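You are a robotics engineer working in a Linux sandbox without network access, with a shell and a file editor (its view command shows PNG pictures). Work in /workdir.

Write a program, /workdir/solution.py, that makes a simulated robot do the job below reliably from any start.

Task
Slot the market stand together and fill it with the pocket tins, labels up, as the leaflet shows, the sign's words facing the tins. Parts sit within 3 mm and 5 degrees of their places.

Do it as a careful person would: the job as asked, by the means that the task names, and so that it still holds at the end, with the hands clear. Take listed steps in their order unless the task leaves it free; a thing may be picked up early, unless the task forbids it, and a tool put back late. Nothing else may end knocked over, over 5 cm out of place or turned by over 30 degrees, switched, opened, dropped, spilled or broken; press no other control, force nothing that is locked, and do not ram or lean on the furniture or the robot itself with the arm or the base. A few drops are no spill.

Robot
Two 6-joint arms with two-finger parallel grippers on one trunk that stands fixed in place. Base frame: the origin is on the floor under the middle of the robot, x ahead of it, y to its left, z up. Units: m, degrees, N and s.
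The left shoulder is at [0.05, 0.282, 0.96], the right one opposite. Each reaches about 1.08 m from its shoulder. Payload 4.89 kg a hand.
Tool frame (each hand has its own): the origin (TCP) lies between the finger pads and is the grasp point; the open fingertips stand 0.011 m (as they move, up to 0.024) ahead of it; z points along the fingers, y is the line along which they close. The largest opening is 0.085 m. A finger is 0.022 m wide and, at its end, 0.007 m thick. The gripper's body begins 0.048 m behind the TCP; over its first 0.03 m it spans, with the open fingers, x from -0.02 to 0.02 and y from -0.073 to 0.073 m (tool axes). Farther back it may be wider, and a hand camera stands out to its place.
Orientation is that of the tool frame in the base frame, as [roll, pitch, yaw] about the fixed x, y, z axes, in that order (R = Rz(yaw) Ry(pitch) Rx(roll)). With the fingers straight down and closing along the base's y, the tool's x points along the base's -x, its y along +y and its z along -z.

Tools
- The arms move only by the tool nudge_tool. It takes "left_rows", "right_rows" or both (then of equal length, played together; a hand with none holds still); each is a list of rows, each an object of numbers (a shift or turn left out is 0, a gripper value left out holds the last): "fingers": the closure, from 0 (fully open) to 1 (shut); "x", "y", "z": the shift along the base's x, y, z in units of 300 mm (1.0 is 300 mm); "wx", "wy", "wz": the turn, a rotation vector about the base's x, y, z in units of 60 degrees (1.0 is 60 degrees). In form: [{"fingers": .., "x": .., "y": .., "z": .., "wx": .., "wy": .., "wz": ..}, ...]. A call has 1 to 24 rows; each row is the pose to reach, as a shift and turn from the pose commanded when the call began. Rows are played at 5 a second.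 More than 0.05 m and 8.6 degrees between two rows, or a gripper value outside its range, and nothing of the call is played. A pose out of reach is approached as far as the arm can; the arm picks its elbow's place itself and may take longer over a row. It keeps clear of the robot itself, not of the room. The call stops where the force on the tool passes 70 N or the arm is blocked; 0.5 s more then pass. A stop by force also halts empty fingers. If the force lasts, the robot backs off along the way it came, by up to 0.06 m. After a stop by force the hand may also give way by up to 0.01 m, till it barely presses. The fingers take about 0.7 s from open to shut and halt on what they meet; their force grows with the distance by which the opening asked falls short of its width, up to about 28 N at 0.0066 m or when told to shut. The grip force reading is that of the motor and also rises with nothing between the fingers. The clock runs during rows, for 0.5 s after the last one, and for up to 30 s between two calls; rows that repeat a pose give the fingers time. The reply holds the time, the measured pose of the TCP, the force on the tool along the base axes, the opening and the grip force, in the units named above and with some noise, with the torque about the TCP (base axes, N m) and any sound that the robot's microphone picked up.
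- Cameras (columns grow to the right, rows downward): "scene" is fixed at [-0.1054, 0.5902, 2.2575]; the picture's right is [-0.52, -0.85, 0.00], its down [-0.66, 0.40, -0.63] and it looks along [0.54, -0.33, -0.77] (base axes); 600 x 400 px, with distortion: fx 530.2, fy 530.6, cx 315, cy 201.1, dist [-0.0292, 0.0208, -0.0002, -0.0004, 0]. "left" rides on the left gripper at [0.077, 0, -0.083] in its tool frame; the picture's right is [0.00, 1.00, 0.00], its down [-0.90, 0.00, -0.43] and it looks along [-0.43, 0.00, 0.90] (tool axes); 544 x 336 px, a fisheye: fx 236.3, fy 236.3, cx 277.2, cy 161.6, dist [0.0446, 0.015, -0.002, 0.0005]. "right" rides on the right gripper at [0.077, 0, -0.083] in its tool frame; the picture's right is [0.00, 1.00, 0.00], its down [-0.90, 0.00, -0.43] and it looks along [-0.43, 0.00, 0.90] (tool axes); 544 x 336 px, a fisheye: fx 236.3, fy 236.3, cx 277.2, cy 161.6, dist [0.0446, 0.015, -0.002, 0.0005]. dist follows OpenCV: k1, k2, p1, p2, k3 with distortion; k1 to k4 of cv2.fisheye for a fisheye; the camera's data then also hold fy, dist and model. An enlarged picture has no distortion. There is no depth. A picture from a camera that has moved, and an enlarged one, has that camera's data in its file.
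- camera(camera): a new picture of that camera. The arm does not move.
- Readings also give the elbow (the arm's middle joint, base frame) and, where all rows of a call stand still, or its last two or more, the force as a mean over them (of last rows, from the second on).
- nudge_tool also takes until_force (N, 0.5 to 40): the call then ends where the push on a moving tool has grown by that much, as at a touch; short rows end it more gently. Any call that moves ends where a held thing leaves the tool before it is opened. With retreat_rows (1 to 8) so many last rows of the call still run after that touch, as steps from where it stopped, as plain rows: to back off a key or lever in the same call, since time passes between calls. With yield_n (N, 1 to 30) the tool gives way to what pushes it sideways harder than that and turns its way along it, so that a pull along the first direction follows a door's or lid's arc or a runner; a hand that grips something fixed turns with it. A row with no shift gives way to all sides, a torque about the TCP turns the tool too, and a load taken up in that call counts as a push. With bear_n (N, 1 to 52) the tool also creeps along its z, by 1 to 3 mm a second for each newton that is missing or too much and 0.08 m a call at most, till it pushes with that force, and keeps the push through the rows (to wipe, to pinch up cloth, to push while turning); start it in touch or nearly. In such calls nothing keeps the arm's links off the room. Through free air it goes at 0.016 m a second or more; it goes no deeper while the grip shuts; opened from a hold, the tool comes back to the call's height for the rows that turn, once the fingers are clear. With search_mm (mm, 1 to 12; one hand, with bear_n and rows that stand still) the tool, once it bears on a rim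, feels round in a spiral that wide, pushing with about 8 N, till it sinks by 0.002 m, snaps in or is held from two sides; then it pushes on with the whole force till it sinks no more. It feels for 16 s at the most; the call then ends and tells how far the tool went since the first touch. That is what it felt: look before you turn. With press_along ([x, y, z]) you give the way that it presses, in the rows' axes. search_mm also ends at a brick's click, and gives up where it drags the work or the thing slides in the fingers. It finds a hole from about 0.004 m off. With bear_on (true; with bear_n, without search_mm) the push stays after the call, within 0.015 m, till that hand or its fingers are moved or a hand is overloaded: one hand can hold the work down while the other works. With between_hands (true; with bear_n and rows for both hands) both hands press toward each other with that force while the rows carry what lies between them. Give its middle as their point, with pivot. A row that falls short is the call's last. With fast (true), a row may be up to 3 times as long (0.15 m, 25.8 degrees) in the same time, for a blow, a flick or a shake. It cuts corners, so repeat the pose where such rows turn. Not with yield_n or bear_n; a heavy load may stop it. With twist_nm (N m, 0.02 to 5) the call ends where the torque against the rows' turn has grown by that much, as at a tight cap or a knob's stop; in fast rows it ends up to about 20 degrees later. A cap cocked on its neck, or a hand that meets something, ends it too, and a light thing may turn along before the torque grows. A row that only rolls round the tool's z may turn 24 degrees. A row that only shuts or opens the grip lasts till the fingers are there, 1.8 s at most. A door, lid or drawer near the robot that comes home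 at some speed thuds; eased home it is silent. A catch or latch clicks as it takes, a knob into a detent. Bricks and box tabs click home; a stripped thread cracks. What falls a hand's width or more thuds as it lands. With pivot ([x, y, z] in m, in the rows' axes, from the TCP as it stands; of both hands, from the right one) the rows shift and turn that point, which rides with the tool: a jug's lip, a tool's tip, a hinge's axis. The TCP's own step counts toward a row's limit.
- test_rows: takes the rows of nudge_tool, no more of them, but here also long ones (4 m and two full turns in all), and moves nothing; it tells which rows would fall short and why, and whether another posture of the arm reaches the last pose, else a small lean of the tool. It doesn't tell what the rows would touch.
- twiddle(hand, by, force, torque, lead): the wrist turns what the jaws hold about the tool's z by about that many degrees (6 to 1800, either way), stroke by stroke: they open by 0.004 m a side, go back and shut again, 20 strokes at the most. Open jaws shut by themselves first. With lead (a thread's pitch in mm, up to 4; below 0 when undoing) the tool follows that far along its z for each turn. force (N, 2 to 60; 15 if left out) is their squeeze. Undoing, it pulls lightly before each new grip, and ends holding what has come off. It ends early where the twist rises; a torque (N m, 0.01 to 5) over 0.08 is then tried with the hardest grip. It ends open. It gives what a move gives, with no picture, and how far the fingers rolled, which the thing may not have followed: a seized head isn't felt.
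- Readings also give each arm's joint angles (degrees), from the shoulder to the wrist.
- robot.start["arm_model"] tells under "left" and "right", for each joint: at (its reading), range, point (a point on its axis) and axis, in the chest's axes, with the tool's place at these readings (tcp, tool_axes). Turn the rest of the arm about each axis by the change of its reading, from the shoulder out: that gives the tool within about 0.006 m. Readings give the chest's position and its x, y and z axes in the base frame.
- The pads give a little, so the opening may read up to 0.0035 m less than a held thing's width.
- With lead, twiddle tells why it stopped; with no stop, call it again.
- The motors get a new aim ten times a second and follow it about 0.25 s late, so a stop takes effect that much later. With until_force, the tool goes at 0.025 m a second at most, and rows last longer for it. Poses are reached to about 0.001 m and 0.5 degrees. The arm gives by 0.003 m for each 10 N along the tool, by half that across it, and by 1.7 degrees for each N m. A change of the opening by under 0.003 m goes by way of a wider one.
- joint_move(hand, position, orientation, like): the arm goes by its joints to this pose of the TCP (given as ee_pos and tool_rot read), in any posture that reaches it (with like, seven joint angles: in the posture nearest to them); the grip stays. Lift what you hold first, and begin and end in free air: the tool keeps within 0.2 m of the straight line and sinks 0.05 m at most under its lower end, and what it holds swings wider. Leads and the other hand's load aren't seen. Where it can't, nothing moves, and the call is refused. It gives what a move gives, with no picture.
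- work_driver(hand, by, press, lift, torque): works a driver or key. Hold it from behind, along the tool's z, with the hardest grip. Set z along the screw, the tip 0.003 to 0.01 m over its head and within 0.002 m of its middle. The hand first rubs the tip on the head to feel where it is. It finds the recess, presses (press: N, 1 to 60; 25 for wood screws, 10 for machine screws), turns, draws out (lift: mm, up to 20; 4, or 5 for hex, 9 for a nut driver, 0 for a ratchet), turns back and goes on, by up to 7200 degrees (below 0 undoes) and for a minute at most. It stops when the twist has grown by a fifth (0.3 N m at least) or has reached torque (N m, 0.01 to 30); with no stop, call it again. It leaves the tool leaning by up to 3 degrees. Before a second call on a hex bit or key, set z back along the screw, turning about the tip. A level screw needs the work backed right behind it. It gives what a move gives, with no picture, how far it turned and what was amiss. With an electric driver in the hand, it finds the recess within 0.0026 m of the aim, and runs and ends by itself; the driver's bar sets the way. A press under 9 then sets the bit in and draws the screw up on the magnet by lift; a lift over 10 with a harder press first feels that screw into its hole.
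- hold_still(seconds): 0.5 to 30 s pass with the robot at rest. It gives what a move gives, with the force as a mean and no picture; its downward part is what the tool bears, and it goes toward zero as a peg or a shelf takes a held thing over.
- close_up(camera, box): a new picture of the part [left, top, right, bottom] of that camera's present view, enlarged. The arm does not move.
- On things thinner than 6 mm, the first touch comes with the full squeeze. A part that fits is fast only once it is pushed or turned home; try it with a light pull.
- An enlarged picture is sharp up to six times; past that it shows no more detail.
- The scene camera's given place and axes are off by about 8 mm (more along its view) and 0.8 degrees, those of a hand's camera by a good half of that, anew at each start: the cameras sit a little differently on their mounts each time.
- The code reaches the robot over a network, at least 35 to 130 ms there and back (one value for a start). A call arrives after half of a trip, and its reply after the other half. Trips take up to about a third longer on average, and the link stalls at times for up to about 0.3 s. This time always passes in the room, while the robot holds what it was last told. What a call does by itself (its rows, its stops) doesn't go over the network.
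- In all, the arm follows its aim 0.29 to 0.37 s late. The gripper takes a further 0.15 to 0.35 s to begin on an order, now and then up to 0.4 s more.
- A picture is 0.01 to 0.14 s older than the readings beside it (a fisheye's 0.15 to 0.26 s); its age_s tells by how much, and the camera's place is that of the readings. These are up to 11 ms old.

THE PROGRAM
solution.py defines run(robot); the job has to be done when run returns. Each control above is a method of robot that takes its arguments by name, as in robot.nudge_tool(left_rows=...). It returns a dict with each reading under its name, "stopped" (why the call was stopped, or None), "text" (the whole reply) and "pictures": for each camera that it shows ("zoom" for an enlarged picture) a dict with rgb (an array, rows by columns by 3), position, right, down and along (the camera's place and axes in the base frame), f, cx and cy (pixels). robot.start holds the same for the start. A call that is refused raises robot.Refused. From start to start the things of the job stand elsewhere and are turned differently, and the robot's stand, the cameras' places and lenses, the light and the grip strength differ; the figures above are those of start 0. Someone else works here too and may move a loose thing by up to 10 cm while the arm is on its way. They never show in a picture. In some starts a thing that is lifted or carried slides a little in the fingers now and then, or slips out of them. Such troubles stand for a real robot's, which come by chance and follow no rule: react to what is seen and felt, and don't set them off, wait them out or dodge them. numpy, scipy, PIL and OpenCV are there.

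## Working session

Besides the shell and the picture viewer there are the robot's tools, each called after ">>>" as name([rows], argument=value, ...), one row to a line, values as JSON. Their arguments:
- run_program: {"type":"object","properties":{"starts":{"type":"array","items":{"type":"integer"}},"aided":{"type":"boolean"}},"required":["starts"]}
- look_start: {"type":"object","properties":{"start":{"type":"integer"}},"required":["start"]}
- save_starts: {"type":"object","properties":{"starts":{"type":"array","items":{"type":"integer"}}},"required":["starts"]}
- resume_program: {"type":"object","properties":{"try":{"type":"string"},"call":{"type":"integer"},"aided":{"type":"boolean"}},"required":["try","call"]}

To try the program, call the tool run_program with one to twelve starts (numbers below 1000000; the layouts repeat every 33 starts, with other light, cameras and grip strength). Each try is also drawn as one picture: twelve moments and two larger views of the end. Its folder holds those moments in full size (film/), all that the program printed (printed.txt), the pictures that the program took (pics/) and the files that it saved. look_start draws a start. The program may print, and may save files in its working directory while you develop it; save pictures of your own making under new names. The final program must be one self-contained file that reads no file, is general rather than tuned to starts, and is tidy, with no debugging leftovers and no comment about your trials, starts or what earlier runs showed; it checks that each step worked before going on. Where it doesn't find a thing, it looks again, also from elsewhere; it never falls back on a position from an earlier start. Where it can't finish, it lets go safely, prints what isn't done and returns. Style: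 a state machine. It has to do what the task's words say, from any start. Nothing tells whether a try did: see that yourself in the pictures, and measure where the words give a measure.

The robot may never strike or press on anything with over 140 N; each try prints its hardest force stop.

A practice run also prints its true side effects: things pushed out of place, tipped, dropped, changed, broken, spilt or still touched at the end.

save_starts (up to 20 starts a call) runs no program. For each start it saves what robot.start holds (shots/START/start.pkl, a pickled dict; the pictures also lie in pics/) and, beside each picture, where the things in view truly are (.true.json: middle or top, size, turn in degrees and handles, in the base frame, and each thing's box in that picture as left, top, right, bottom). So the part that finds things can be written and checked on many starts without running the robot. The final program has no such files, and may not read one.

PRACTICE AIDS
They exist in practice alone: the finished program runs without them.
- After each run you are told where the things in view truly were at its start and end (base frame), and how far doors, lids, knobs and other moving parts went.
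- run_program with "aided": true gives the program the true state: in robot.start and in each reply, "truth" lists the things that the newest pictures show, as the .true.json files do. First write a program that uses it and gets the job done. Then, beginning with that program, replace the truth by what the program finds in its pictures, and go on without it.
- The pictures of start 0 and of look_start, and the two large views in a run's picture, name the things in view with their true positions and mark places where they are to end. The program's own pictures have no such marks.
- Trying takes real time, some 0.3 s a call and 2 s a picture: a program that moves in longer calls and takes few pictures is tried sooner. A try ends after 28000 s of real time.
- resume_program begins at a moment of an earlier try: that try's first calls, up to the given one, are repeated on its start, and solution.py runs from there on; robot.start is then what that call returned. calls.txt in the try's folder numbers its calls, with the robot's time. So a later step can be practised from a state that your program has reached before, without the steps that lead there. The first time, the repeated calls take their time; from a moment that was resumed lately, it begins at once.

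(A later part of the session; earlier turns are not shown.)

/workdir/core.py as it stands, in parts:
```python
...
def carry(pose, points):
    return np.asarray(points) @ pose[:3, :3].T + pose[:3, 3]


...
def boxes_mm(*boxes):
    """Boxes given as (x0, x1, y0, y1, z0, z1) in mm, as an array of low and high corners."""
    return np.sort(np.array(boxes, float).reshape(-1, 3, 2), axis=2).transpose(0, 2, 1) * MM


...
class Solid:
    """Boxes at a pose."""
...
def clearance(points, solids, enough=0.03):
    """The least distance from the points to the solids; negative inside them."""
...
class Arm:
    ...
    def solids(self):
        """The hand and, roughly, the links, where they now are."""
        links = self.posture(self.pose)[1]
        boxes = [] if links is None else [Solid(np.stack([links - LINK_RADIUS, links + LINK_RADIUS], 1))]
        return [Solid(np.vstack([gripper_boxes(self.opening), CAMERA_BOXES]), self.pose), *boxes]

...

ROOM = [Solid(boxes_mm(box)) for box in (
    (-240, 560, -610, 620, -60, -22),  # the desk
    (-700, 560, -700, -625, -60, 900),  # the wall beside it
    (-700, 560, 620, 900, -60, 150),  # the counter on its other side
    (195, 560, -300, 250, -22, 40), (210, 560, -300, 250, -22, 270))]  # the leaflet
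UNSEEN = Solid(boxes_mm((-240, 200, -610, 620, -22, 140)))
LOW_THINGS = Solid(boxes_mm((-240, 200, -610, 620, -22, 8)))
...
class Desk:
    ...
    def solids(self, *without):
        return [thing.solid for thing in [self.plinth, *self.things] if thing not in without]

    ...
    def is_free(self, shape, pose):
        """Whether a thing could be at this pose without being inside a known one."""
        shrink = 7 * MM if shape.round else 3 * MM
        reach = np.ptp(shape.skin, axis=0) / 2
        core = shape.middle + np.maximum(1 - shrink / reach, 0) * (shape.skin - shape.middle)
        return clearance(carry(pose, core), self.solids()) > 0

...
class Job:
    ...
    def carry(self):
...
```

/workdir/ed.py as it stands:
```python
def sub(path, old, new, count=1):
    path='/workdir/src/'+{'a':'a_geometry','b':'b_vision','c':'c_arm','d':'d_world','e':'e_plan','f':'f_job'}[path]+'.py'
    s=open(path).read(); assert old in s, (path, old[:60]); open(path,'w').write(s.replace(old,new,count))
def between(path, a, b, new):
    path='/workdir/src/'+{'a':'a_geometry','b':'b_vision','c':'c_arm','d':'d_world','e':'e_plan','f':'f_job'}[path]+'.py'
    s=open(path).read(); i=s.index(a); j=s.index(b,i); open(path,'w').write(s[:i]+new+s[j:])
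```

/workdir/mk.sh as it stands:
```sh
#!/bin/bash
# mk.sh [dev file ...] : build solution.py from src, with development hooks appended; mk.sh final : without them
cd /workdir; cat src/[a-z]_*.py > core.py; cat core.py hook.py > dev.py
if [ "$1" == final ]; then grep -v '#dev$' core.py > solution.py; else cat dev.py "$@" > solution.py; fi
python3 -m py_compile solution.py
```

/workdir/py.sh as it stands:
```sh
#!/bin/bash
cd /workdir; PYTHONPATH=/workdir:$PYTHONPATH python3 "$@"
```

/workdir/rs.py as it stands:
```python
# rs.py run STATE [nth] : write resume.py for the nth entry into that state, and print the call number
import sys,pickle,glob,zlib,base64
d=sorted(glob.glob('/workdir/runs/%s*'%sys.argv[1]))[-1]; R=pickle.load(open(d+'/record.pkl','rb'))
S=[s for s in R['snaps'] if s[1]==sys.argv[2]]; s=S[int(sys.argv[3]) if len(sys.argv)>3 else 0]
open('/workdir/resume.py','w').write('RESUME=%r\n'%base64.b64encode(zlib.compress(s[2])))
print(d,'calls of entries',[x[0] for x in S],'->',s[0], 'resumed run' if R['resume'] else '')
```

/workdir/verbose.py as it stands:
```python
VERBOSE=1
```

```bash
cd /workdir && nproc && ./mk.sh && time ./py.sh t_plan.py 0 8 14 5 2>&1 | cut -c1-170
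```

```text
2
start 0 15
  left side         right 5.0+0.4 from [  -1. -422.] off [25.  0. 58.] head 0->-0 tilt 25 lean 0 spare 0.221 0.041 route 3 1.3s
  right side        right 0.0+0.2 from [  -1. -370.] off [25.  0. 58.] head 0->-0 tilt 15 lean 0 spare 0.182 0.108 route 3 0.0s
  lowest shelf      left  0.0+0.6 from [ -7. 389.] off [ 0.  0. 16.] head -2->-90 tilt 0 lean 0 spare 0.155 0.096 route 3 0.2s
  middle shelf      left  0.1+0.6 from [-11. 311.] off [ 0.  0. 17.] head -2->-90 tilt 5 lean 0 spare 0.174 0.052 route 3 0.2s
  top shelf         left  3.4+0.6 from [-14. 233.] off [ 0.  0. 19.] head -2->-90 tilt 35 lean 0 spare 0.261 0.046 route 3 0.7s
  calendula tin 1   right 0.0+0.1 from [-188. -256.] off [-2. -0. 31.] head 15->30 tilt 10 lean 0 spare 0.362 0.105 route 3 0.4s
  calendula tin 2   right 0.1+0.0 from [-179. -329.] off [-2. -0. 31.] head 15->30 tilt 10 lean 0 spare 0.368 0.137 route 3 0.3s
  calendula tin 3   right 0.3+0.1 from [  75. -192.] off [-1. -1. 31.] head 45->30 tilt 10 lean 0 spare 0.080 0.166 route 3 0.3s
  comfrey tin 1     right 0.1+0.1 from [-109. -170.] off [-2. -1. 31.] head 30->30 tilt 10 lean 0 spare 0.256 0.052 route 3 0.3s
  comfrey tin 2     right 0.1+0.0 from [ -30. -186.] off [-2. -1. 31.] head 30->30 tilt 10 lean 0 spare 0.185 0.082 route 3 0.2s
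  comfrey tin 3     right 0.3+0.1 from [  75. -252.] off [-1. -1. 31.] head 45->30 tilt 10 lean 0 spare 0.092 0.109 route 3 0.3s
  lavender tin 1    left  0.0+0.3 from [-177.   25.] off [-2.  1. 31.] head -30->-0 tilt 10 lean 0 spare 0.254 0.049 route 3 0.9s
  lavender tin 2    right 0.1+0.0 from [ -79. -299.] off [-3. -1. 31.] head 15->30 tilt 15 lean 0 spare 0.283 0.048 route 3 0.4s
  lavender tin 3    right 0.1+0.3 from [  75. -312.] off [-2.  0. 31.] head 0->-0 tilt 10 lean 0 spare 0.109 0.048 route 3 0.2s
  sign              left  0.3+4.5 from [-17. 163.] off [-20.   0.  46.] head -2->-90 tilt 45 lean 0 spare 0.277 0.017 route 3 7.3s

start 8 15
  left side         right 4.9+0.4 from [  -1. -370.] off [25.  0. 58.] head 0->-0 tilt 30 lean 0 spare 0.185 0.040 route 3 0.3s
  right side        right 0.0+0.2 from [  -1. -422.] off [25.  0. 58.] head 0->-0 tilt 15 lean 0 spare 0.132 0.079 route 3 0.0s
  lowest shelf      left  0.0+0.6 from [-10. 409.] off [ 0.  0. 18.] head -4->-90 tilt 10 lean 0 spare 0.148 0.049 route 4 0.2s
  middle shelf      left  0.1+1.2 from [-16. 331.] off [ 0.  0. 19.] head -4->-90 tilt 35 lean 0 spare 0.225 0.039 route 3 0.4s
  top shelf         right 6.9+3.5 from [-21. 254.] off [-15.   0.  18.] head -4->90 tilt 45 lean 0 spare 0.012 0.025 route 3 0.6s
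  calendula tin 1   right 0.1+0.0 from [-182. -120.] off [-2. -0. 31.] head 15->30 tilt 10 lean 0 spare 0.279 0.088 route 3 0.4s
  calendula tin 2   right 0.1+0.1 from [-198. -283.] off [-2. -0. 31.] head 15->30 tilt 10 lean 0 spare 0.337 0.116 route 3 0.3s
  calendula tin 3   right 0.4+0.1 from [  -5. -252.] off [-1. -1. 31.] head 45->15 tilt 10 lean 0 spare 0.129 0.141 route 3 0.2s
  comfrey tin 1     right 0.0+0.0 from [-194.   55.] off [-3. -1. 31.] head 30->30 tilt 15 lean 0 spare 0.227 0.055 route 3 0.9s
  comfrey tin 2     right 0.0+0.1 from [  -5. -312.] off [-2.  0. 31.] head 0->30 tilt 10 lean 0 spare 0.144 0.060 route 3 0.3s
  comfrey tin 3     right 0.7+0.1 from [ -82. -152.] off [-0. -2. 31.] head 75->30 tilt 10 lean 0 spare 0.171 0.082 route 3 0.3s
  lavender tin 1    right 0.0+0.2 from [-152. -211.] off [-3. -1. 31.] head 15->15 tilt 15 lean 0 spare 0.298 0.045 route 3 0.5s
  lavender tin 2    right 0.1+0.1 from [ -85. -293.] off [-4.  0. 32.] head 0->30 tilt 20 lean 0 spare 0.264 0.044 route 3 0.8s
  lavender tin 3    right 0.0+0.6 from [ -19. -190.] off [-5. -1. 32.] head 15->30 tilt 25 lean 0 spare 0.199 0.039 route 3 0.9s
  sign              left  0.2+18.8 from [-27. 184.] off [-100.    0.   58.] head -4->-90 tilt 65 lean 7 spare 0.308 0.006 route None 5.7s

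start 14 15
  left side         right 4.6+0.4 from [   2. -377.] off [25.  0. 58.] head 0->-0 tilt 15 lean 0 spare 0.461 0.308 route 3 0.3s
  right side        right 0.1+0.2 from [   2. -429.] off [25.  0. 58.] head 0->-0 tilt 15 lean 0 spare 0.450 0.416 route 3 0.1s
  lowest shelf      right 0.5+0.5 from [-14. 389.] off [ 0.  0. 16.] head 1->90 tilt 0 lean 0 spare 0.079 0.395 route 3 0.3s
  middle shelf      right 0.5+0.6 from [-11. 311.] off [ 0.  0. 16.] head 1->90 tilt 0 lean 0 spare 0.140 0.340 route 3 0.3s
  top shelf         right 2.6+0.6 from [-10. 233.] off [ 0.  0. 16.] head 1->90 tilt 0 lean 0 spare 0.199 0.283 route 3 0.3s
  calendula tin 1   right 0.4+0.0 from [  -1. -259.] off [-0.  2. 31.] head -30->30 tilt 10 lean 0 spare 0.469 0.471 route 3 0.3s
  calendula tin 2   right 0.0+0.1 from [ -16. -203.] off [-2.  1. 31.] head 15->30 tilt 10 lean 0 spare 0.485 0.438 route 3 0.3s
  calendula tin 3   right 1.1+0.1 from [-152. -343.] off [-1. -2. 31.] head 105->30 tilt 10 lean 0 spare 0.566 0.401 route 3 0.3s
  comfrey tin 1     right 0.4+0.1 from [  78. -259.] off [-2.  0. 31.] head 45->30 tilt 10 lean 0 spare 0.385 0.412 route 3 0.6s
  comfrey tin 2     right 1.3+0.1 from [-186. -161.] off [ 2.  1. 31.] head -105->30 tilt 10 lean 0 spare 0.561 0.383 route 3 0.5s
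  comfrey tin 3     right 1.4+0.1 from [-187. -264.] off [ 3.  0. 31.] head -135->30 tilt 15 lean 0 spare 0.566 0.371 route 3 0.4s
  lavender tin 1    right 0.0+0.3 from [  78. -319.] off [-1.  1. 31.] head 0->-0 tilt 10 lean 0 spare 0.398 0.348 route 3 0.9s
  lavender tin 2    right 0.3+0.0 from [ -90. -170.] off [-2. -0. 31.] head 45->30 tilt 10 lean 0 spare 0.544 0.325 route 3 0.5s
  lavender tin 3    right 0.1+0.0 from [-111. -243.] off [-1.  0. 30.] head 15->30 tilt 5 lean 0 spare 0.566 0.271 route 3 0.4s
  sign              right 0.8+1.2 from [ -8. 163.] off [-40.   0.  30.] head 1->-90 tilt 20 lean 0 spare 0.334 0.171 route 3 1.1s

start 5 15
  left side         left  5.1+0.3 from [  -1. -370.] off [25.  0. 58.] head 0->-0 tilt 15 lean 0 spare 0.067 0.395 route 3 0.2s
  right side        left  0.8+0.4 from [  -1. -422.] off [25.  0. 58.] head 0->-0 tilt 25 lean 0 spare 0.041 0.302 route 3 0.1s
  lowest shelf      left  0.1+0.5 from [-22. 392.] off [ 0.  0. 16.] head -1->-90 tilt 0 lean 0 spare 0.454 0.366 route 3 0.1s
  middle shelf      left  0.0+0.5 from [-23. 315.] off [ 0.  0. 16.] head -1->-90 tilt 0 lean 0 spare 0.455 0.314 route 4 0.1s
  top shelf         left  3.3+0.6 from [-24. 236.] off [ 0.  0. 16.] head -1->-90 tilt 0 lean 0 spare 0.443 0.259 route 3 0.3s
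  calendula tin 1   left  0.1+0.1 from [-176.  -90.] off [-2.  0. 31.] head -60->-30 tilt 10 lean 0 spare 0.429 0.446 route 3 0.6s
  calendula tin 2   left  0.0+0.1 from [ -85. -311.] off [-2.  0. 31.] head -60->-30 tilt 10 lean 0 spare 0.188 0.409 route 3 0.3s
  calendula tin 3   left  0.1+0.2 from [  -4. -252.] off [-2.  0. 31.] head -45->-30 tilt 10 lean 0 spare 0.189 0.368 route 3 0.3s
  comfrey tin 1     left  0.0+0.0 from [-187. -247.] off [-2.  0. 31.] head -60->-30 tilt 10 lean 0 spare 0.297 0.389 route 3 0.4s
  comfrey tin 2     left  0.0+0.1 from [-148. -176.] off [-2.  0. 31.] head -60->-30 tilt 10 lean 0 spare 0.339 0.356 route 3 0.4s
  comfrey tin 3     left  0.0+0.1 from [-158. -346.] off [-2.  0. 31.] head -60->-30 tilt 10 lean 0 spare 0.193 0.319 route 3 0.3s
  lavender tin 1    left  0.0+0.4 from [ -85. -252.] off [-2.  0. 31.] head -60->0 tilt 10 lean 0 spare 0.239 0.326 route 3 0.5s
  lavender tin 2    left  0.3+0.0 from [  -5. -192.] off [-2.  0. 31.] head -60->-30 tilt 10 lean 0 spare 0.235 0.301 route 3 0.4s
  lavender tin 3    left  0.0+0.1 from [  76. -312.] off [-2. -0. 31.] head -45->-30 tilt 10 lean 0 spare 0.091 0.267 route 3 0.4s
  sign              left  0.6+0.6 from [-25. 166.] off [ 0.  0. 30.] head -1->-90 tilt 0 lean 0 spare 0.421 0.213 route 3 0.2s

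real	0m37.113s
user	0m36.981s
sys	0m0.224s
```

```bash
cd /workdir && ./py.sh rs.py 016_start41 CARRY 16 && ./mk.sh resume.py verbose.py && cat t_dry.py
```

```text
/workdir/runs/016_start41 calls of entries [37, 60, 85, 104, 130, 130, 145, 187, 202, 238, 253, 268, 285, 300, 317, 332, 348, 417, 437, 504, 522] -> 348 
# dry run of the motion planning with a robot that just goes where it is told
from dev import *
import dev,sys
from bev import truth
class Fake:
    offline=True; Refused=RuntimeError
    def __init__(s,n):
        s.start=pickle.load(open(f'shots/{n}/start.pkl','rb')); s.r=dict(s.start); s.rows=0
    def nudge_tool(s,**k):
        for h in('left','right'):
            rows=k.get(h+'_rows')
            if rows:
                prev=np.zeros(6)
                for r in rows:
                    v=np.array([r[a] for a in('x','y','z','wx','wy','wz')]); assert np.linalg.norm((v-prev)[:3])*.3<.05; prev=v
                T=placed(turn('xyz',s.r[h+'_tool_rot']),s.r[h+'_ee_pos']); T=placed(twist(np.r_[0,0,0,np.radians(v[3:]*60)])@T,T[:3,3]+v[:3]*.3)
                s.r=dict(s.r); s.r[h+'_ee_pos']=T[:3,3]; s.r[h+'_tool_rot']=Rotation.from_matrix(T[:3,:3]).as_euler('xyz',degrees=True); s.rows+=len(rows)
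                if 'fingers' in r: s.r[h+'_grip_width']=.085*(1-r['fingers'])
        return s.r
def setup(n):
    f=Fake(n); job=Job(f); P=[t for t in truth(n) if t['name']=='stand plinth'][0]
    for a in job.arms: a.desk=shift(*P['centre'][:2],.762)@turn('z',P['yaw']+90)
    return f,job
if __name__=='__main__':
    Arm.look=lambda s,p:True
    for n in (0,5,8,14):
        f,job=setup(n); t=time.time()
        for arm in job.nearest_arms(np.zeros(3)):
            d=np.linalg.norm(arm.desk[:2,3]-arm.base[:2]); print(n,arm.name,'%.3f'%d)
            if d>1.03: continue
            arm.calibrated=True
            for sw,tl,di in [(0,0,.44),(-55, 0, 0.32), (0, -18, 0.3), (55, 0, 0.32), (0, 22, 0.34)]:
                print('  ',job.view(arm,np.zeros(3),sw,tl,di,.1),ps(arm.pose),f.rows)
        for spot in SPOTS:
            p=np.array([*spot,MAT_Z]); arm=next(a for a in job.nearest_arms(p) if a.calibrated); print('  ',spot,arm.name,job.view(arm,p,0,-5,.37,.2),ps(arm.pose),f.rows)
        print(time.time()-t)
```

>>> resume_program(try="016_start41", call=348)

```text
start 41: the program ran to its end; ended at 1039 s after 197 calls; force stops 0; side effects: none; picture: runs/017_start41/film.png
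truly, at the start (base frame, m): stand plinth middle [0.888, -0.048, 0.751], turned -90.0 degrees; stepped side middle [0.887, -0.418, 0.825], turned -90.0 degrees; stepped side middle [0.887, -0.47, 0.825], turned -90.0 degrees; tin shelf middle [0.878, 0.361, 0.762], turned -4.0 degrees; calendula pocket tin middle [0.883, -0.3, 0.758], turned -90.0 degrees; calendula pocket tin middle [0.69, -0.331, 0.749], turned -94.0 degrees; calendula pocket tin middle [0.706, -0.168, 0.749], turned 157.0 degrees; tin shelf middle [0.872, 0.283, 0.762], turned -4.0 degrees; comfrey pocket tin middle [0.806, -0.2, 0.756], turned 83.0 degrees; comfrey pocket tin middle [0.883, -0.36, 0.758], turned 47.0 degrees; comfrey pocket tin middle [0.694, 0.007, 0.749], turned -100.0 degrees; tin shelf middle [0.867, 0.206, 0.762], turned -4.0 degrees; lavender pocket tin middle [0.869, -0.238, 0.758], turned -83.0 degrees; lavender pocket tin middle [0.736, -0.259, 0.755], turned -120.0 degrees; lavender pocket tin middle [0.803, -0.341, 0.758], turned -55.0 degrees; green sign middle [0.861, 0.136, 0.78], turned -4.0 degrees
truly, at the end (base frame, m): stand plinth middle [0.888, -0.048, 0.751], turned -90.0 degrees; stepped side middle [0.897, 0.05, 0.831], turned -90.0 degrees; stepped side middle [0.896, -0.147, 0.824], turned -90.0 degrees; tin shelf middle [0.827, -0.049, 0.789], turned -91.0 degrees; calendula pocket tin middle [0.884, -0.3, 0.758], turned -90.0 degrees; calendula pocket tin middle [0.69, -0.331, 0.749], turned -94.0 degrees; calendula pocket tin middle [0.706, -0.168, 0.749], turned 157.0 degrees; tin shelf middle [0.883, -0.049, 0.822], turned -91.0 degrees; comfrey pocket tin middle [0.807, -0.199, 0.756], turned 83.0 degrees; comfrey pocket tin middle [0.883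, -0.36, 0.758], turned 47.0 degrees; comfrey pocket tin middle [0.883, 0.01, 0.833], turned -101.0 degrees; tin shelf middle [0.94, -0.049, 0.854], turned -90.0 degrees; lavender pocket tin middle [0.869, -0.238, 0.758], turned -83.0 degrees; lavender pocket tin middle [0.938, 0.01, 0.866], turned -106.0 degrees; lavender pocket tin middle [0.939, -0.049, 0.864], turned -24.0 degrees; green sign middle [0.98, -0.05, 0.906], turned -89.0 degrees
0 720s == CARRY
0 720s carry sign 22.7 [0.  4.2 0.3] [ 9. -0. -0.]
2 726s == ALIGN
3 726s   support [-0.9 -0.1 -0. ] [ 0.  0. -0.] [27.] 34
3 726s   support [ 0.6 -0.1  0. ] [ 0. -0.  0.] [53.] 60
5 730s register [ 2.6 -0.1  2.8] [-0.  -0.1 -0. ] 0.40 392
5 730s in hand [-0.5 -0.   0. ] [-0.   0.2  0. ] [77.] 33
8 738s == SEAT
9 743s peck [-2.1 -2.2  1.9] [ 0.2 -0.   0.4] [ 0.1  0.3 -0.3]
9 743s == RELEASE
11 747s == VERIFY
15 754s sign face -1.0 0.32 2490
15 754s verify [0.3 1.9 3.9] [ 2.   2.8 -0.4] [21. 84.] 242
17 758s sign face -1.0 0.32 2506
17 758s verify [-0.4 -0.6  6.4] [2.7 4.1 1.2] [91. 82.] 434
19 762s sign face -1.0 0.25 2503
19 762s verify [-0.7 -0.9  6.8] [2.9 4.  1.1] [88. 91.] 431
19 762s == CHOOSE
19 762s sign cost inf False
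19 762s == SEARCH
44 803s == CHOOSE
44 803s sign cost inf False
44 803s == SEARCH
69 841s == CHOOSE
69 841s sign cost inf False
69 841s == SEARCH
94 879s == CHOOSE
94 879s sign cost inf False
94 879s == SEARCH
119 918s == CHOOSE
119 918s sign cost inf False
119 918s == SEARCH
144 956s == CHOOSE
144 956s sign cost inf False
144 956s == SEARCH
171 997s == CHOOSE
171 997s sign cost inf False
171 997s == SEARCH
196 1036s == CHOOSE
196 1036s == FINISH
Not done: sign
197 1039s cpu 11 s
```

View /workdir/runs/017_start41/film.png

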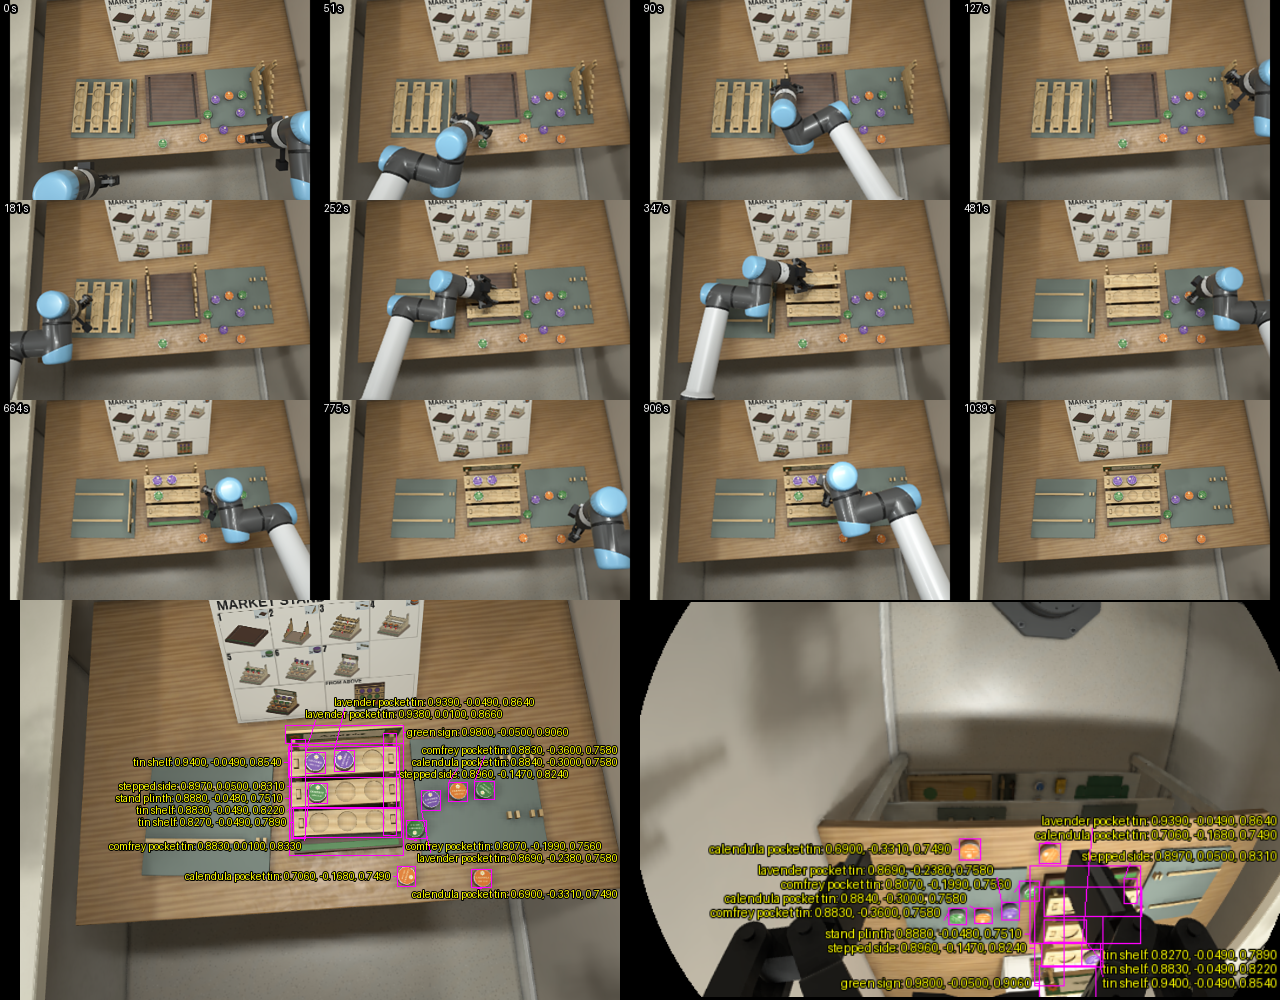

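```bash
cd /workdir && python3 - <<'E'
from ed import *
sub('d','''ROOM = [Solid(boxes_mm(box)) for box in (
    (-240, 560, -610, 620, -60, -22),  # the desk
    (-700, 560, -700, -625, -60, 900),  # the wall beside it
    (-700, 560, 620, 900, -60, 150),  # the counter on its other side
    (195, 560, -300, 250, -22, 40), (210, 560, -300, 250, -22, 270))]  # the leaflet
''','''LEAFLET = Solid(boxes_mm((195, 560, -300, 250, -22, 40), (210, 560, -300, 250, -22, 270)))
ROOM = [Solid(boxes_mm((-240, 560, -610, 620, -60, -22))),  # the desk
        Solid(boxes_mm((-700, 560, -700, -625, -60, 900))),  # the wall beside it
        Solid(boxes_mm((-700, 560, 620, 900, -60, 150))),  # the counter on its other side
        LEAFLET]
''')
sub('d','return clearance(carry(pose, core), self.solids()) > 0','return clearance(carry(pose, core), [LEAFLET, *self.solids()]) > 0')
E
./mk.sh
```

```text
(no output)
```

>>> run_program(starts=[100,101,102,103,104,105,106,107,108,109,110,111])

```text
start 100: the program ran to its end; ended at 665 s after 305 calls; force stops 0; side effects: none; picture: runs/018_start100/film.png
truly, at the start (base frame, m): stand plinth middle [0.838, 0.002, 0.751], turned -90.0 degrees; stepped side middle [0.837, -0.368, 0.825], turned -90.0 degrees; stepped side middle [0.837, -0.42, 0.825], turned -90.0 degrees; tin shelf middle [0.815, 0.405, 0.762], turned 5.0 degrees; calendula pocket tin middle [1.01, -0.337, 0.749], turned 90.0 degrees; calendula pocket tin middle [0.753, -0.31, 0.758], turned -53.0 degrees; calendula pocket tin middle [0.913, -0.19, 0.758], turned -16.0 degrees; tin shelf middle [0.822, 0.327, 0.762], turned 5.0 degrees; comfrey pocket tin middle [0.683, -0.383, 0.754], turned 65.0 degrees; comfrey pocket tin middle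 [0.665, -0.313, 0.749], turned 136.0 degrees; comfrey pocket tin middle [0.685, -0.195, 0.755], turned 91.0 degrees; tin shelf middle [0.829, 0.249, 0.762], turned 5.0 degrees; lavender pocket tin middle [0.833, -0.19, 0.758], turned 110.0 degrees; lavender pocket tin middle [0.753, -0.25, 0.758], turned 147.0 degrees; lavender pocket tin middle [0.913, -0.31, 0.758], turned -176.0 degrees; green sign middle [0.835, 0.18, 0.78], turned 5.0 degrees
truly, at the end (base frame, m): stand plinth middle [0.838, 0.002, 0.751], turned -90.0 degrees; stepped side middle [0.845, -0.096, 0.824], turned -90.0 degrees; stepped side middle [0.845, 0.1, 0.824], turned -90.0 degrees; tin shelf middle [0.774, 0.002, 0.787], turned -90.0 degrees; calendula pocket tin middle [0.774, 0.003, 0.797], turned 90.0 degrees; calendula pocket tin middle [0.774, 0.063, 0.797], turned -38.0 degrees; calendula pocket tin middle [0.773, -0.056, 0.797], turned -31.0 degrees; tin shelf middle [0.832, 0.002, 0.817], turned -90.0 degrees; comfrey pocket tin middle [0.831, -0.058, 0.827], turned 93.0 degrees; comfrey pocket tin middle [0.833, 0.001, 0.827], turned 90.0 degrees; comfrey pocket tin middle [0.832, 0.062, 0.827], turned 105.0 degrees; tin shelf middle [0.89, 0.002, 0.847], turned -90.0 degrees; lavender pocket tin middle [0.891, 0.001, 0.857], turned 125.0 degrees; lavender pocket tin middle [0.89, 0.063, 0.857], turned 154.0 degrees; lavender pocket tin middle [0.891, -0.058, 0.857], turned 154.0 degrees; green sign middle [0.932, 0.003, 0.899], turned -90.0 degrees
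The stand is assembled and filled.
305 664s cpu 94 s

start 101: the program ran to its end; ended at 804 s after 377 calls; force stops 0; side effects: none; picture: runs/018_start101/film.png
truly, at the start (base frame, m): stand plinth middle [0.838, 0.002, 0.751], turned -90.0 degrees; stepped side middle [0.84, -0.37, 0.825], turned -90.0 degrees; stepped side middle [0.84, -0.422, 0.825], turned -90.0 degrees; tin shelf middle [0.817, 0.409, 0.762], turned 0.0 degrees; calendula pocket tin middle [0.653, -0.406, 0.749], turned -76.0 degrees; calendula pocket tin middle [0.743, -0.269, 0.758], turned 45.0 degrees; calendula pocket tin middle [0.917, -0.192, 0.758], turned -16.0 degrees; tin shelf middle [0.817, 0.331, 0.762], turned 0.0 degrees; comfrey pocket tin middle [0.644, -0.082, 0.749], turned -146.0 degrees; comfrey pocket tin middle [0.836, -0.312, 0.758], turned 47.0 degrees; comfrey pocket tin middle [0.917, -0.252, 0.758], turned 84.0 degrees; tin shelf middle [0.817, 0.253, 0.762], turned 0.0 degrees; lavender pocket tin middle [0.832, -0.221, 0.758], turned 23.0 degrees; lavender pocket tin middle [0.666, 0.0, 0.749], turned 140.0 degrees; lavender pocket tin middle [0.647, -0.256, 0.749], turned 146.0 degrees; green sign middle [0.817, 0.183, 0.78], turned 0.0 degrees
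truly, at the end (base frame, m): stand plinth middle [0.839, 0.004, 0.751], turned -90.0 degrees; stepped side middle [0.845, -0.094, 0.824], turned -90.0 degrees; stepped side middle [0.845, 0.102, 0.824], turned -90.0 degrees; tin shelf middle [0.774, 0.003, 0.787], turned -90.0 degrees; calendula pocket tin middle [0.773, 0.063, 0.797], turned -46.0 degrees; calendula pocket tin middle [0.774, 0.003, 0.797], turned 90.0 degrees; calendula pocket tin middle [0.774, -0.057, 0.797], turned -32.0 degrees; tin shelf middle [0.832, 0.003, 0.817], turned -90.0 degrees; comfrey pocket tin middle [0.832, 0.062, 0.827], turned -146.0 degrees; comfrey pocket tin middle [0.832, -0.057, 0.827], turned -108.0 degrees; comfrey pocket tin middle [0.83, 0.003, 0.827], turned 93.0 degrees; tin shelf middle [0.891, 0.003, 0.847], turned -90.0 degrees; lavender pocket tin middle [0.891, -0.058, 0.857], turned 70.0 degrees; lavender pocket tin middle [0.89, 0.002, 0.857], turned 155.0 degrees; lavender pocket tin middle [0.89, 0.063, 0.857], turned 162.0 degrees; green sign middle [0.932, 0.004, 0.899], turned -90.0 degrees
The stand is assembled and filled.
377 804s cpu 141 s

start 102: the program ran to its end; ended at 190 s after 80 calls; force stops 0; side effects: none; picture: runs/018_start102/film.png
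truly, at the start (base frame, m): stand plinth middle [0.838, 0.002, 0.751], turned -90.0 degrees; stepped side middle [0.837, -0.357, 0.825], turned -90.0 degrees; stepped side middle [0.837, -0.409, 0.825], turned -90.0 degrees; tin shelf middle [0.807, 0.401, 0.762], turned 8.0 degrees; calendula pocket tin middle [0.767, -0.298, 0.758], turned 128.0 degrees; calendula pocket tin middle [0.658, -0.23, 0.749], turned -57.0 degrees; calendula pocket tin middle [0.913, -0.179, 0.758], turned -16.0 degrees; tin shelf middle [0.817, 0.324, 0.762], turned 8.0 degrees; comfrey pocket tin middle [0.67, 0.004, 0.749], turned -175.0 degrees; comfrey pocket tin middle [0.681, -0.124, 0.749], turned 177.0 degrees; comfrey pocket tin middle [0.913, -0.239, 0.758], turned 84.0 degrees; tin shelf middle [0.827, 0.246, 0.762], turned 8.0 degrees; lavender pocket tin middle [0.765, -0.208, 0.758], turned -112.0 degrees; lavender pocket tin middle [0.657, -0.342, 0.749], turned 27.0 degrees; lavender pocket tin middle [0.913, -0.299, 0.758], turned -176.0 degrees; green sign middle [0.836, 0.177, 0.78], turned 8.0 degrees
truly, at the end (base frame, m): stand plinth middle [0.838, 0.002, 0.751], turned -90.0 degrees; stepped side middle [0.837, -0.357, 0.825], turned -90.0 degrees; stepped side middle [0.837, -0.409, 0.825], turned -90.0 degrees; tin shelf middle [0.807, 0.401, 0.762], turned 8.0 degrees; calendula pocket tin middle [0.767, -0.298, 0.758], turned 128.0 degrees; calendula pocket tin middle [0.658, -0.23, 0.749], turned -57.0 degrees; calendula pocket tin middle [0.913, -0.179, 0.758], turned -16.0 degrees; tin shelf middle [0.817, 0.324, 0.762], turned 8.0 degrees; comfrey pocket tin middle [0.67, 0.004, 0.749], turned -175.0 degrees; comfrey pocket tin middle [0.681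, -0.124, 0.749], turned 177.0 degrees; comfrey pocket tin middle [0.913, -0.239, 0.758], turned 84.0 degrees; tin shelf middle [0.827, 0.246, 0.762], turned 8.0 degrees; lavender pocket tin middle [0.765, -0.208, 0.758], turned -112.0 degrees; lavender pocket tin middle [0.657, -0.342, 0.749], turned 27.0 degrees; lavender pocket tin middle [0.913, -0.299, 0.758], turned -176.0 degrees; green sign middle [0.836, 0.177, 0.78], turned 8.0 degrees
Not done: left side, right side, lowest shelf, middle shelf, top shelf, calendula tin 1, calendula tin 2, calendula tin 3, comfrey tin 1, comfrey tin 2, comfrey tin 3, lavender tin 1, lavender tin 2, lavender tin 3, sign
80 190s cpu 67 s

start 103: the program ran to its end; ended at 424 s after 189 calls; force stops 0; side effects: none; picture: runs/018_start103/film.png
truly, at the start (base frame, m): stand plinth middle [0.838, -0.048, 0.751], turned -90.0 degrees; stepped side middle [0.837, -0.418, 0.825], turned -90.0 degrees; stepped side middle [0.837, -0.47, 0.825], turned -90.0 degrees; tin shelf middle [0.824, 0.335, 0.762], turned -3.0 degrees; calendula pocket tin middle [0.659, -0.036, 0.749], turned -77.0 degrees; calendula pocket tin middle [0.713, -0.373, 0.758], turned 120.0 degrees; calendula pocket tin middle [0.913, -0.24, 0.758], turned -16.0 degrees; tin shelf middle [0.82, 0.257, 0.762], turned -3.0 degrees; comfrey pocket tin middle [0.753, -0.24, 0.758], turned 10.0 degrees; comfrey pocket tin middle [0.833, -0.36, 0.758], turned 47.0 degrees; comfrey pocket tin middle [1.011, -0.361, 0.749], turned -67.0 degrees; tin shelf middle [0.816, 0.18, 0.762], turned -3.0 degrees; lavender pocket tin middle [0.833, -0.24, 0.758], turned 110.0 degrees; lavender pocket tin middle [0.661, -0.242, 0.749],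 turned 110.0 degrees; lavender pocket tin middle [0.672, -0.136, 0.749], turned -64.0 degrees; green sign middle [0.813, 0.11, 0.78], turned -3.0 degrees
truly, at the end (base frame, m): stand plinth middle [0.838, -0.048, 0.751], turned -90.0 degrees; stepped side middle [0.846, 0.05, 0.824], turned -90.0 degrees; stepped side middle [0.846, -0.146, 0.824], turned -90.0 degrees; tin shelf middle [0.824, 0.333, 0.762], turned -2.0 degrees; calendula pocket tin middle [0.659, -0.036, 0.749], turned -77.0 degrees; calendula pocket tin middle [0.713, -0.373, 0.758], turned 120.0 degrees; calendula pocket tin middle [0.913, -0.24, 0.758], turned -16.0 degrees; tin shelf middle [0.822, 0.257, 0.762], turned -3.0 degrees; comfrey pocket tin middle [0.753, -0.24, 0.758], turned 10.0 degrees; comfrey pocket tin middle [0.833, -0.36, 0.758], turned 47.0 degrees; comfrey pocket tin middle [1.011, -0.361, 0.749], turned -67.0 degrees; tin shelf middle [0.818, 0.181, 0.762], turned -3.0 degrees; lavender pocket tin middle [0.833, -0.24, 0.758], turned 110.0 degrees; lavender pocket tin middle [0.661, -0.242, 0.749], turned 110.0 degrees; lavender pocket tin middle [0.672, -0.136, 0.749], turned -64.0 degrees; green sign middle [0.813, 0.11, 0.78], turned -3.0 degrees
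Not done: lowest shelf, middle shelf, top shelf, calendula tin 1, calendula tin 2, calendula tin 3, comfrey tin 1, comfrey tin 2, comfrey tin 3, lavender tin 1, lavender tin 2, lavender tin 3, sign
189 424s cpu 91 s

start 104: the program ran to its end; ended at 627 s after 304 calls; force stops 0; side effects: none; picture: runs/018_start104/film.png
truly, at the start (base frame, m): stand plinth middle [0.662, 0.523, 0.751], turned -45.0 degrees; stepped side middle [0.923, 0.261, 0.825], turned -45.0 degrees; stepped side middle [0.96, 0.224, 0.825], turned -45.0 degrees; tin shelf middle [0.369, 0.785, 0.762], turned 44.0 degrees; calendula pocket tin middle [0.837, 0.342, 0.758], turned -45.0 degrees; calendula pocket tin middle [0.822, 0.243, 0.758], turned -8.0 degrees; calendula pocket tin middle [0.601, 0.335, 0.749], turned 86.0 degrees; tin shelf middle [0.423, 0.729, 0.762], turned 44.0 degrees; comfrey pocket tin middle [0.704, 0.216, 0.749], turned 100.0 degrees; comfrey pocket tin middle [0.795, 0.167, 0.754], turned 131.0 degrees; comfrey pocket tin middle [0.682, 0.294, 0.756], turned 161.0 degrees; tin shelf middle [0.478, 0.673, 0.762], turned 44.0 degrees; lavender pocket tin middle [0.794, 0.384, 0.758], turned 155.0 degrees; lavender pocket tin middle [0.78, 0.285, 0.758], turned -168.0 degrees; lavender pocket tin middle [0.936, 0.356, 0.758], turned -131.0 degrees; green sign middle [0.527, 0.623, 0.78], turned 44.0 degrees
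truly, at the end (base frame, m): stand plinth middle [0.662, 0.523, 0.751], turned -45.0 degrees; stepped side middle [0.598, 0.598, 0.824], turned -45.0 degrees; stepped side middle [0.736, 0.459, 0.824], turned -45.0 degrees; tin shelf middle [0.617, 0.479, 0.787], turned -45.0 degrees; calendula pocket tin middle [0.659, 0.437, 0.797], turned -30.0 degrees; calendula pocket tin middle [0.616, 0.479, 0.797], turned 22.0 degrees; calendula pocket tin middle [0.574, 0.521, 0.797], turned 100.0 degrees; tin shelf middle [0.658, 0.519, 0.817], turned -45.0 degrees; comfrey pocket tin middle [0.615, 0.562, 0.827], turned 131.0 degrees; comfrey pocket tin middle [0.7, 0.477, 0.827], turned 159.0 degrees; comfrey pocket tin middle [0.658, 0.519, 0.827], turned -169.0 degrees; tin shelf middle [0.699, 0.561, 0.847], turned -45.0 degrees; lavender pocket tin middle [0.699, 0.561, 0.857], turned -160.0 degrees; lavender pocket tin middle [0.657, 0.604, 0.857], turned -108.0 degrees; lavender pocket tin middle [0.742, 0.519, 0.857], turned -117.0 degrees; green sign middle [0.728, 0.591, 0.899], turned -45.0 degrees
The stand is assembled and filled.
304 627s cpu 65 s

start 105: the program ran to its end; ended at 440 s after 189 calls; force stops 0; side effects: none; picture: runs/018_start105/film.png
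truly, at the start (base frame, m): stand plinth middle [0.838, 0.002, 0.751], turned -90.0 degrees; stepped side middle [0.823, -0.365, 0.825], turned -92.0 degrees; stepped side middle [0.822, -0.417, 0.825], turned -92.0 degrees; tin shelf middle [0.823, 0.411, 0.762], turned -2.0 degrees; calendula pocket tin middle [0.823, -0.247, 0.758], turned -92.0 degrees; calendula pocket tin middle [0.727, -0.243, 0.758], turned 69.0 degrees; calendula pocket tin middle [0.904, -0.189, 0.758], turned -18.0 degrees; tin shelf middle [0.82, 0.333, 0.762], turned -2.0 degrees; comfrey pocket tin middle [0.67, -0.311, 0.754], turned -126.0 degrees; comfrey pocket tin middle [0.821, -0.307, 0.758], turned 45.0 degrees; comfrey pocket tin middle [0.903, -0.249, 0.758], turned 82.0 degrees; tin shelf middle [0.817, 0.255, 0.762], turned -2.0 degrees; lavender pocket tin middle [0.77, -0.179, 0.758], turned -86.0 degrees; lavender pocket tin middle [0.673, -0.173, 0.754], turned -19.0 degrees; lavender pocket tin middle [0.901, -0.309, 0.758], turned -178.0 degrees; green sign middle [0.815, 0.185, 0.78], turned -2.0 degrees
truly, at the end (base frame, m): stand plinth middle [0.838, 0.002, 0.751], turned -90.0 degrees; stepped side middle [0.846, -0.097, 0.824], turned -90.0 degrees; stepped side middle [0.845, 0.099, 0.824], turned -90.0 degrees; tin shelf middle [0.825, 0.411, 0.762], turned -1.0 degrees; calendula pocket tin middle [0.823, -0.248, 0.758], turned -92.0 degrees; calendula pocket tin middle [0.727, -0.244, 0.758], turned 69.0 degrees; calendula pocket tin middle [0.904, -0.19, 0.758], turned -18.0 degrees; tin shelf middle [0.821, 0.331, 0.762], turned -2.0 degrees; comfrey pocket tin middle [0.67, -0.311, 0.754], turned -127.0 degrees; comfrey pocket tin middle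 [0.821, -0.308, 0.758], turned 45.0 degrees; comfrey pocket tin middle [0.903, -0.25, 0.758], turned 82.0 degrees; tin shelf middle [0.819, 0.256, 0.762], turned -2.0 degrees; lavender pocket tin middle [0.77, -0.18, 0.758], turned -86.0 degrees; lavender pocket tin middle [0.673, -0.173, 0.754], turned -20.0 degrees; lavender pocket tin middle [0.901, -0.31, 0.758], turned -178.0 degrees; green sign middle [0.815, 0.185, 0.78], turned -2.0 degrees
Not done: lowest shelf, middle shelf, top shelf, calendula tin 1, calendula tin 2, calendula tin 3, comfrey tin 1, comfrey tin 2, comfrey tin 3, lavender tin 1, lavender tin 2, lavender tin 3, sign
189 440s cpu 99 s

start 106: the simulator could not run this start; take another

start 107: the program ran to its end; ended at 358 s after 151 calls; force stops 0; side effects: none; picture: runs/018_start107/film.png
truly, at the start (base frame, m): stand plinth middle [0.888, -0.048, 0.751], turned -90.0 degrees; stepped side middle [0.887, -0.418, 0.825], turned -90.0 degrees; stepped side middle [0.887, -0.47, 0.825], turned -90.0 degrees; tin shelf middle [0.878, 0.362, 0.762], turned -4.0 degrees; calendula pocket tin middle [0.883, -0.3, 0.758], turned -90.0 degrees; calendula pocket tin middle [0.69, -0.331, 0.749], turned -94.0 degrees; calendula pocket tin middle [0.706, -0.168, 0.749], turned 157.0 degrees; tin shelf middle [0.872, 0.284, 0.762], turned -4.0 degrees; comfrey pocket tin middle [0.806, -0.2, 0.756], turned 83.0 degrees; comfrey pocket tin middle [0.883, -0.36, 0.758], turned 47.0 degrees; comfrey pocket tin middle [0.694, 0.007, 0.749], turned -100.0 degrees; tin shelf middle [0.867, 0.206, 0.762], turned -4.0 degrees; lavender pocket tin middle [0.869, -0.238, 0.758], turned -83.0 degrees; lavender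 pocket tin middle [0.736, -0.259, 0.755], turned -120.0 degrees; lavender pocket tin middle [0.803, -0.341, 0.758], turned -55.0 degrees; green sign middle [0.861, 0.136, 0.78], turned -4.0 degrees
truly, at the end (base frame, m): stand plinth middle [0.888, -0.048, 0.751], turned -90.0 degrees; stepped side middle [0.896, 0.05, 0.824], turned -90.0 degrees; stepped side middle [0.895, -0.146, 0.824], turned -90.0 degrees; tin shelf middle [0.878, 0.361, 0.762], turned -4.0 degrees; calendula pocket tin middle [0.883, -0.3, 0.758], turned -90.0 degrees; calendula pocket tin middle [0.69, -0.331, 0.749], turned -94.0 degrees; calendula pocket tin middle [0.706, -0.168, 0.749], turned 157.0 degrees; tin shelf middle [0.873, 0.283, 0.762], turned -4.0 degrees; comfrey pocket tin middle [0.806, -0.2, 0.756], turned 83.0 degrees; comfrey pocket tin middle [0.883, -0.36, 0.758], turned 47.0 degrees; comfrey pocket tin middle [0.694, 0.007, 0.749], turned -100.0 degrees; tin shelf middle [0.867, 0.206, 0.762], turned -4.0 degrees; lavender pocket tin middle [0.869, -0.238, 0.758], turned -83.0 degrees; lavender pocket tin middle [0.736, -0.259, 0.755], turned -120.0 degrees; lavender pocket tin middle [0.803, -0.341, 0.758], turned -55.0 degrees; green sign middle [0.861, 0.136, 0.78], turned -4.0 degrees
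Not done: lowest shelf, middle shelf, top shelf, calendula tin 1, calendula tin 2, calendula tin 3, comfrey tin 1, comfrey tin 2, comfrey tin 3, lavender tin 1, lavender tin 2, lavender tin 3, sign
151 357s cpu 80 s

start 108: the program ran to its end; ended at 761 s after 345 calls; force stops 0; side effects: none; picture: runs/018_start108/film.png
truly, at the start (base frame, m): stand plinth middle [0.838, 0.002, 0.751], turned -90.0 degrees; stepped side middle [0.837, -0.368, 0.825], turned -90.0 degrees; stepped side middle [0.837, -0.42, 0.825], turned -90.0 degrees; tin shelf middle [0.804, 0.41, 0.762], turned 8.0 degrees; calendula pocket tin middle [0.65, -0.004, 0.749], turned -72.0 degrees; calendula pocket tin middle [0.689, -0.355, 0.756], turned 166.0 degrees; calendula pocket tin middle [0.913, -0.19, 0.758], turned -16.0 degrees; tin shelf middle [0.815, 0.333, 0.762], turned 8.0 degrees; comfrey pocket tin middle [0.651, -0.274, 0.749], turned -98.0 degrees; comfrey pocket tin middle [0.716, -0.16, 0.758], turned 105.0 degrees; comfrey pocket tin middle [0.913, -0.25, 0.758], turned 84.0 degrees; tin shelf middle [0.825, 0.256, 0.762], turned 8.0 degrees; lavender pocket tin middle [0.784, -0.173, 0.758], turned -108.0 degrees; lavender pocket tin middle [0.753, -0.25, 0.758], turned 147.0 degrees; lavender pocket tin middle [0.913, -0.31, 0.758], turned -176.0 degrees; green sign middle [0.835, 0.186, 0.78], turned 8.0 degrees
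truly, at the end (base frame, m): stand plinth middle [0.838, 0.003, 0.751], turned -90.0 degrees; stepped side middle [0.845, -0.095, 0.824], turned -90.0 degrees; stepped side middle [0.845, 0.101, 0.824], turned -90.0 degrees; tin shelf middle [0.774, 0.003, 0.787], turned -90.0 degrees; calendula pocket tin middle [0.774, 0.063, 0.797], turned -57.0 degrees; calendula pocket tin middle [0.775, 0.003, 0.797], turned -164.0 degrees; calendula pocket tin middle [0.775, -0.057, 0.797], turned -32.0 degrees; tin shelf middle [0.832, 0.003, 0.817], turned -90.0 degrees; comfrey pocket tin middle [0.83, 0.063, 0.827], turned -98.0 degrees; comfrey pocket tin middle [0.831, 0.002, 0.827], turned 120.0 degrees; comfrey pocket tin middle [0.832, -0.058, 0.827], turned 69.0 degrees; tin shelf middle [0.89, 0.003, 0.847], turned -90.0 degrees; lavender pocket tin middle [0.889, 0.062, 0.857], turned -93.0 degrees; lavender pocket tin middle [0.888, -0.058, 0.857], turned 132.0 degrees; lavender pocket tin middle [0.889, 0.002, 0.857], turned -161.0 degrees; green sign middle [0.932, 0.002, 0.899], turned -90.0 degrees
The stand is assembled and filled.
345 761s cpu 111 s

start 109: the program ran to its end; ended at 256 s after 150 calls; force stops 0; side effects: none; picture: runs/018_start109/film.png
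truly, at the start (base frame, m): stand plinth middle [0.888, -0.048, 0.751], turned -90.0 degrees; stepped side middle [0.887, -0.418, 0.825], turned -90.0 degrees; stepped side middle [0.887, -0.47, 0.825], turned -90.0 degrees; tin shelf middle [0.867, 0.35, 0.762], turned 4.0 degrees; calendula pocket tin middle [0.883, -0.3, 0.758], turned -90.0 degrees; calendula pocket tin middle [0.718, 0.007, 0.749], turned 169.0 degrees; calendula pocket tin middle [0.731, -0.235, 0.754], turned 94.0 degrees; tin shelf middle [0.873, 0.272, 0.762], turned 4.0 degrees; comfrey pocket tin middle [0.724, -0.164, 0.749], turned 120.0 degrees; comfrey pocket tin middle [0.822, -0.341, 0.758], turned -96.0 degrees; comfrey pocket tin middle [0.963, -0.3, 0.758], turned 84.0 degrees; tin shelf middle [0.878, 0.194, 0.762], turned 4.0 degrees; lavender pocket tin middle [0.71, -0.3, 0.749], turned -111.0 degrees; lavender pocket tin middle [0.827, -0.213, 0.758], turned -23.0 degrees; lavender pocket tin middle [0.963, -0.36, 0.758], turned -176.0 degrees; green sign middle [0.884, 0.125, 0.78], turned 4.0 degrees
truly, at the end (base frame, m): stand plinth middle [0.888, -0.05, 0.751], turned -90.0 degrees; stepped side middle [0.895, 0.048, 0.824], turned -90.0 degrees; stepped side middle [0.895, -0.148, 0.824], turned -90.0 degrees; tin shelf middle [0.867, 0.35, 0.762], turned 4.0 degrees; calendula pocket tin middle [0.883, -0.3, 0.758], turned -90.0 degrees; calendula pocket tin middle [0.718, 0.007, 0.749], turned 169.0 degrees; calendula pocket tin middle [0.731, -0.235, 0.754], turned 94.0 degrees; tin shelf middle [0.873, 0.272, 0.762], turned 4.0 degrees; comfrey pocket tin middle [0.724, -0.164, 0.749], turned 120.0 degrees; comfrey pocket tin middle [0.822, -0.341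, 0.758], turned -96.0 degrees; comfrey pocket tin middle [0.963, -0.3, 0.758], turned 84.0 degrees; tin shelf middle [0.878, 0.194, 0.762], turned 4.0 degrees; lavender pocket tin middle [0.71, -0.3, 0.749], turned -111.0 degrees; lavender pocket tin middle [0.827, -0.213, 0.758], turned -23.0 degrees; lavender pocket tin middle [0.963, -0.36, 0.758], turned -176.0 degrees; green sign middle [0.884, 0.125, 0.78], turned 4.0 degrees
Not done: right side, lowest shelf, middle shelf, top shelf, calendula tin 1, calendula tin 2, calendula tin 3, comfrey tin 1, comfrey tin 2, comfrey tin 3, lavender tin 1, lavender tin 2, lavender tin 3, sign
150 256s cpu 51 s

start 110: the simulator could not run this start; take another

start 111: the program ran to its end; ended at 676 s after 319 calls; force stops 0; side effects: none; picture: runs/018_start111/film.png
truly, at the start (base frame, m): stand plinth middle [0.888, -0.048, 0.751], turned -90.0 degrees; stepped side middle [0.892, -0.411, 0.825], turned -93.0 degrees; stepped side middle [0.89, -0.462, 0.825], turned -93.0 degrees; tin shelf middle [0.869, 0.354, 0.762], turned -2.0 degrees; calendula pocket tin middle [0.894, -0.292, 0.758], turned -93.0 degrees; calendula pocket tin middle [0.798, -0.299, 0.758], turned -64.0 degrees; calendula pocket tin middle [0.977, -0.237, 0.758], turned -19.0 degrees; tin shelf middle [0.866, 0.276, 0.762], turned -2.0 degrees; comfrey pocket tin middle [0.718, 0.04, 0.749], turned 154.0 degrees; comfrey pocket tin middle [0.891, -0.352, 0.758], turned 44.0 degrees; comfrey pocket tin middle [0.974, -0.296, 0.758], turned 81.0 degrees; tin shelf middle [0.863, 0.199, 0.762], turned -2.0 degrees; lavender pocket tin middle [0.857, -0.217, 0.758], turned -158.0 degrees; lavender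 pocket tin middle [0.717, -0.152, 0.749], turned 125.0 degrees; lavender pocket tin middle [0.971, -0.356, 0.758], turned -179.0 degrees; green sign middle [0.86, 0.129, 0.78], turned -2.0 degrees
truly, at the end (base frame, m): stand plinth middle [0.888, -0.048, 0.751], turned -90.0 degrees; stepped side middle [0.895, -0.146, 0.824], turned -90.0 degrees; stepped side middle [0.896, 0.05, 0.824], turned -90.0 degrees; tin shelf middle [0.825, -0.048, 0.787], turned -90.0 degrees; calendula pocket tin middle [0.824, -0.047, 0.797], turned -63.0 degrees; calendula pocket tin middle [0.826, 0.012, 0.797], turned -48.0 degrees; calendula pocket tin middle [0.824, -0.107, 0.797], turned -33.0 degrees; tin shelf middle [0.883, -0.049, 0.817], turned -90.0 degrees; comfrey pocket tin middle [0.884, 0.011, 0.827], turned 154.0 degrees; comfrey pocket tin middle [0.883, -0.048, 0.827], turned 74.0 degrees; comfrey pocket tin middle [0.882, -0.109, 0.827], turned 66.0 degrees; tin shelf middle [0.941, -0.049, 0.847], turned -90.0 degrees; lavender pocket tin middle [0.941, -0.048, 0.857], turned -159.0 degrees; lavender pocket tin middle [0.941, 0.011, 0.857], turned 125.0 degrees; lavender pocket tin middle [0.94, -0.108, 0.857], turned -164.0 degrees; green sign middle [0.983, -0.048, 0.899], turned -90.0 degrees
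The stand is assembled and filled.
319 676s cpu 96 s
```

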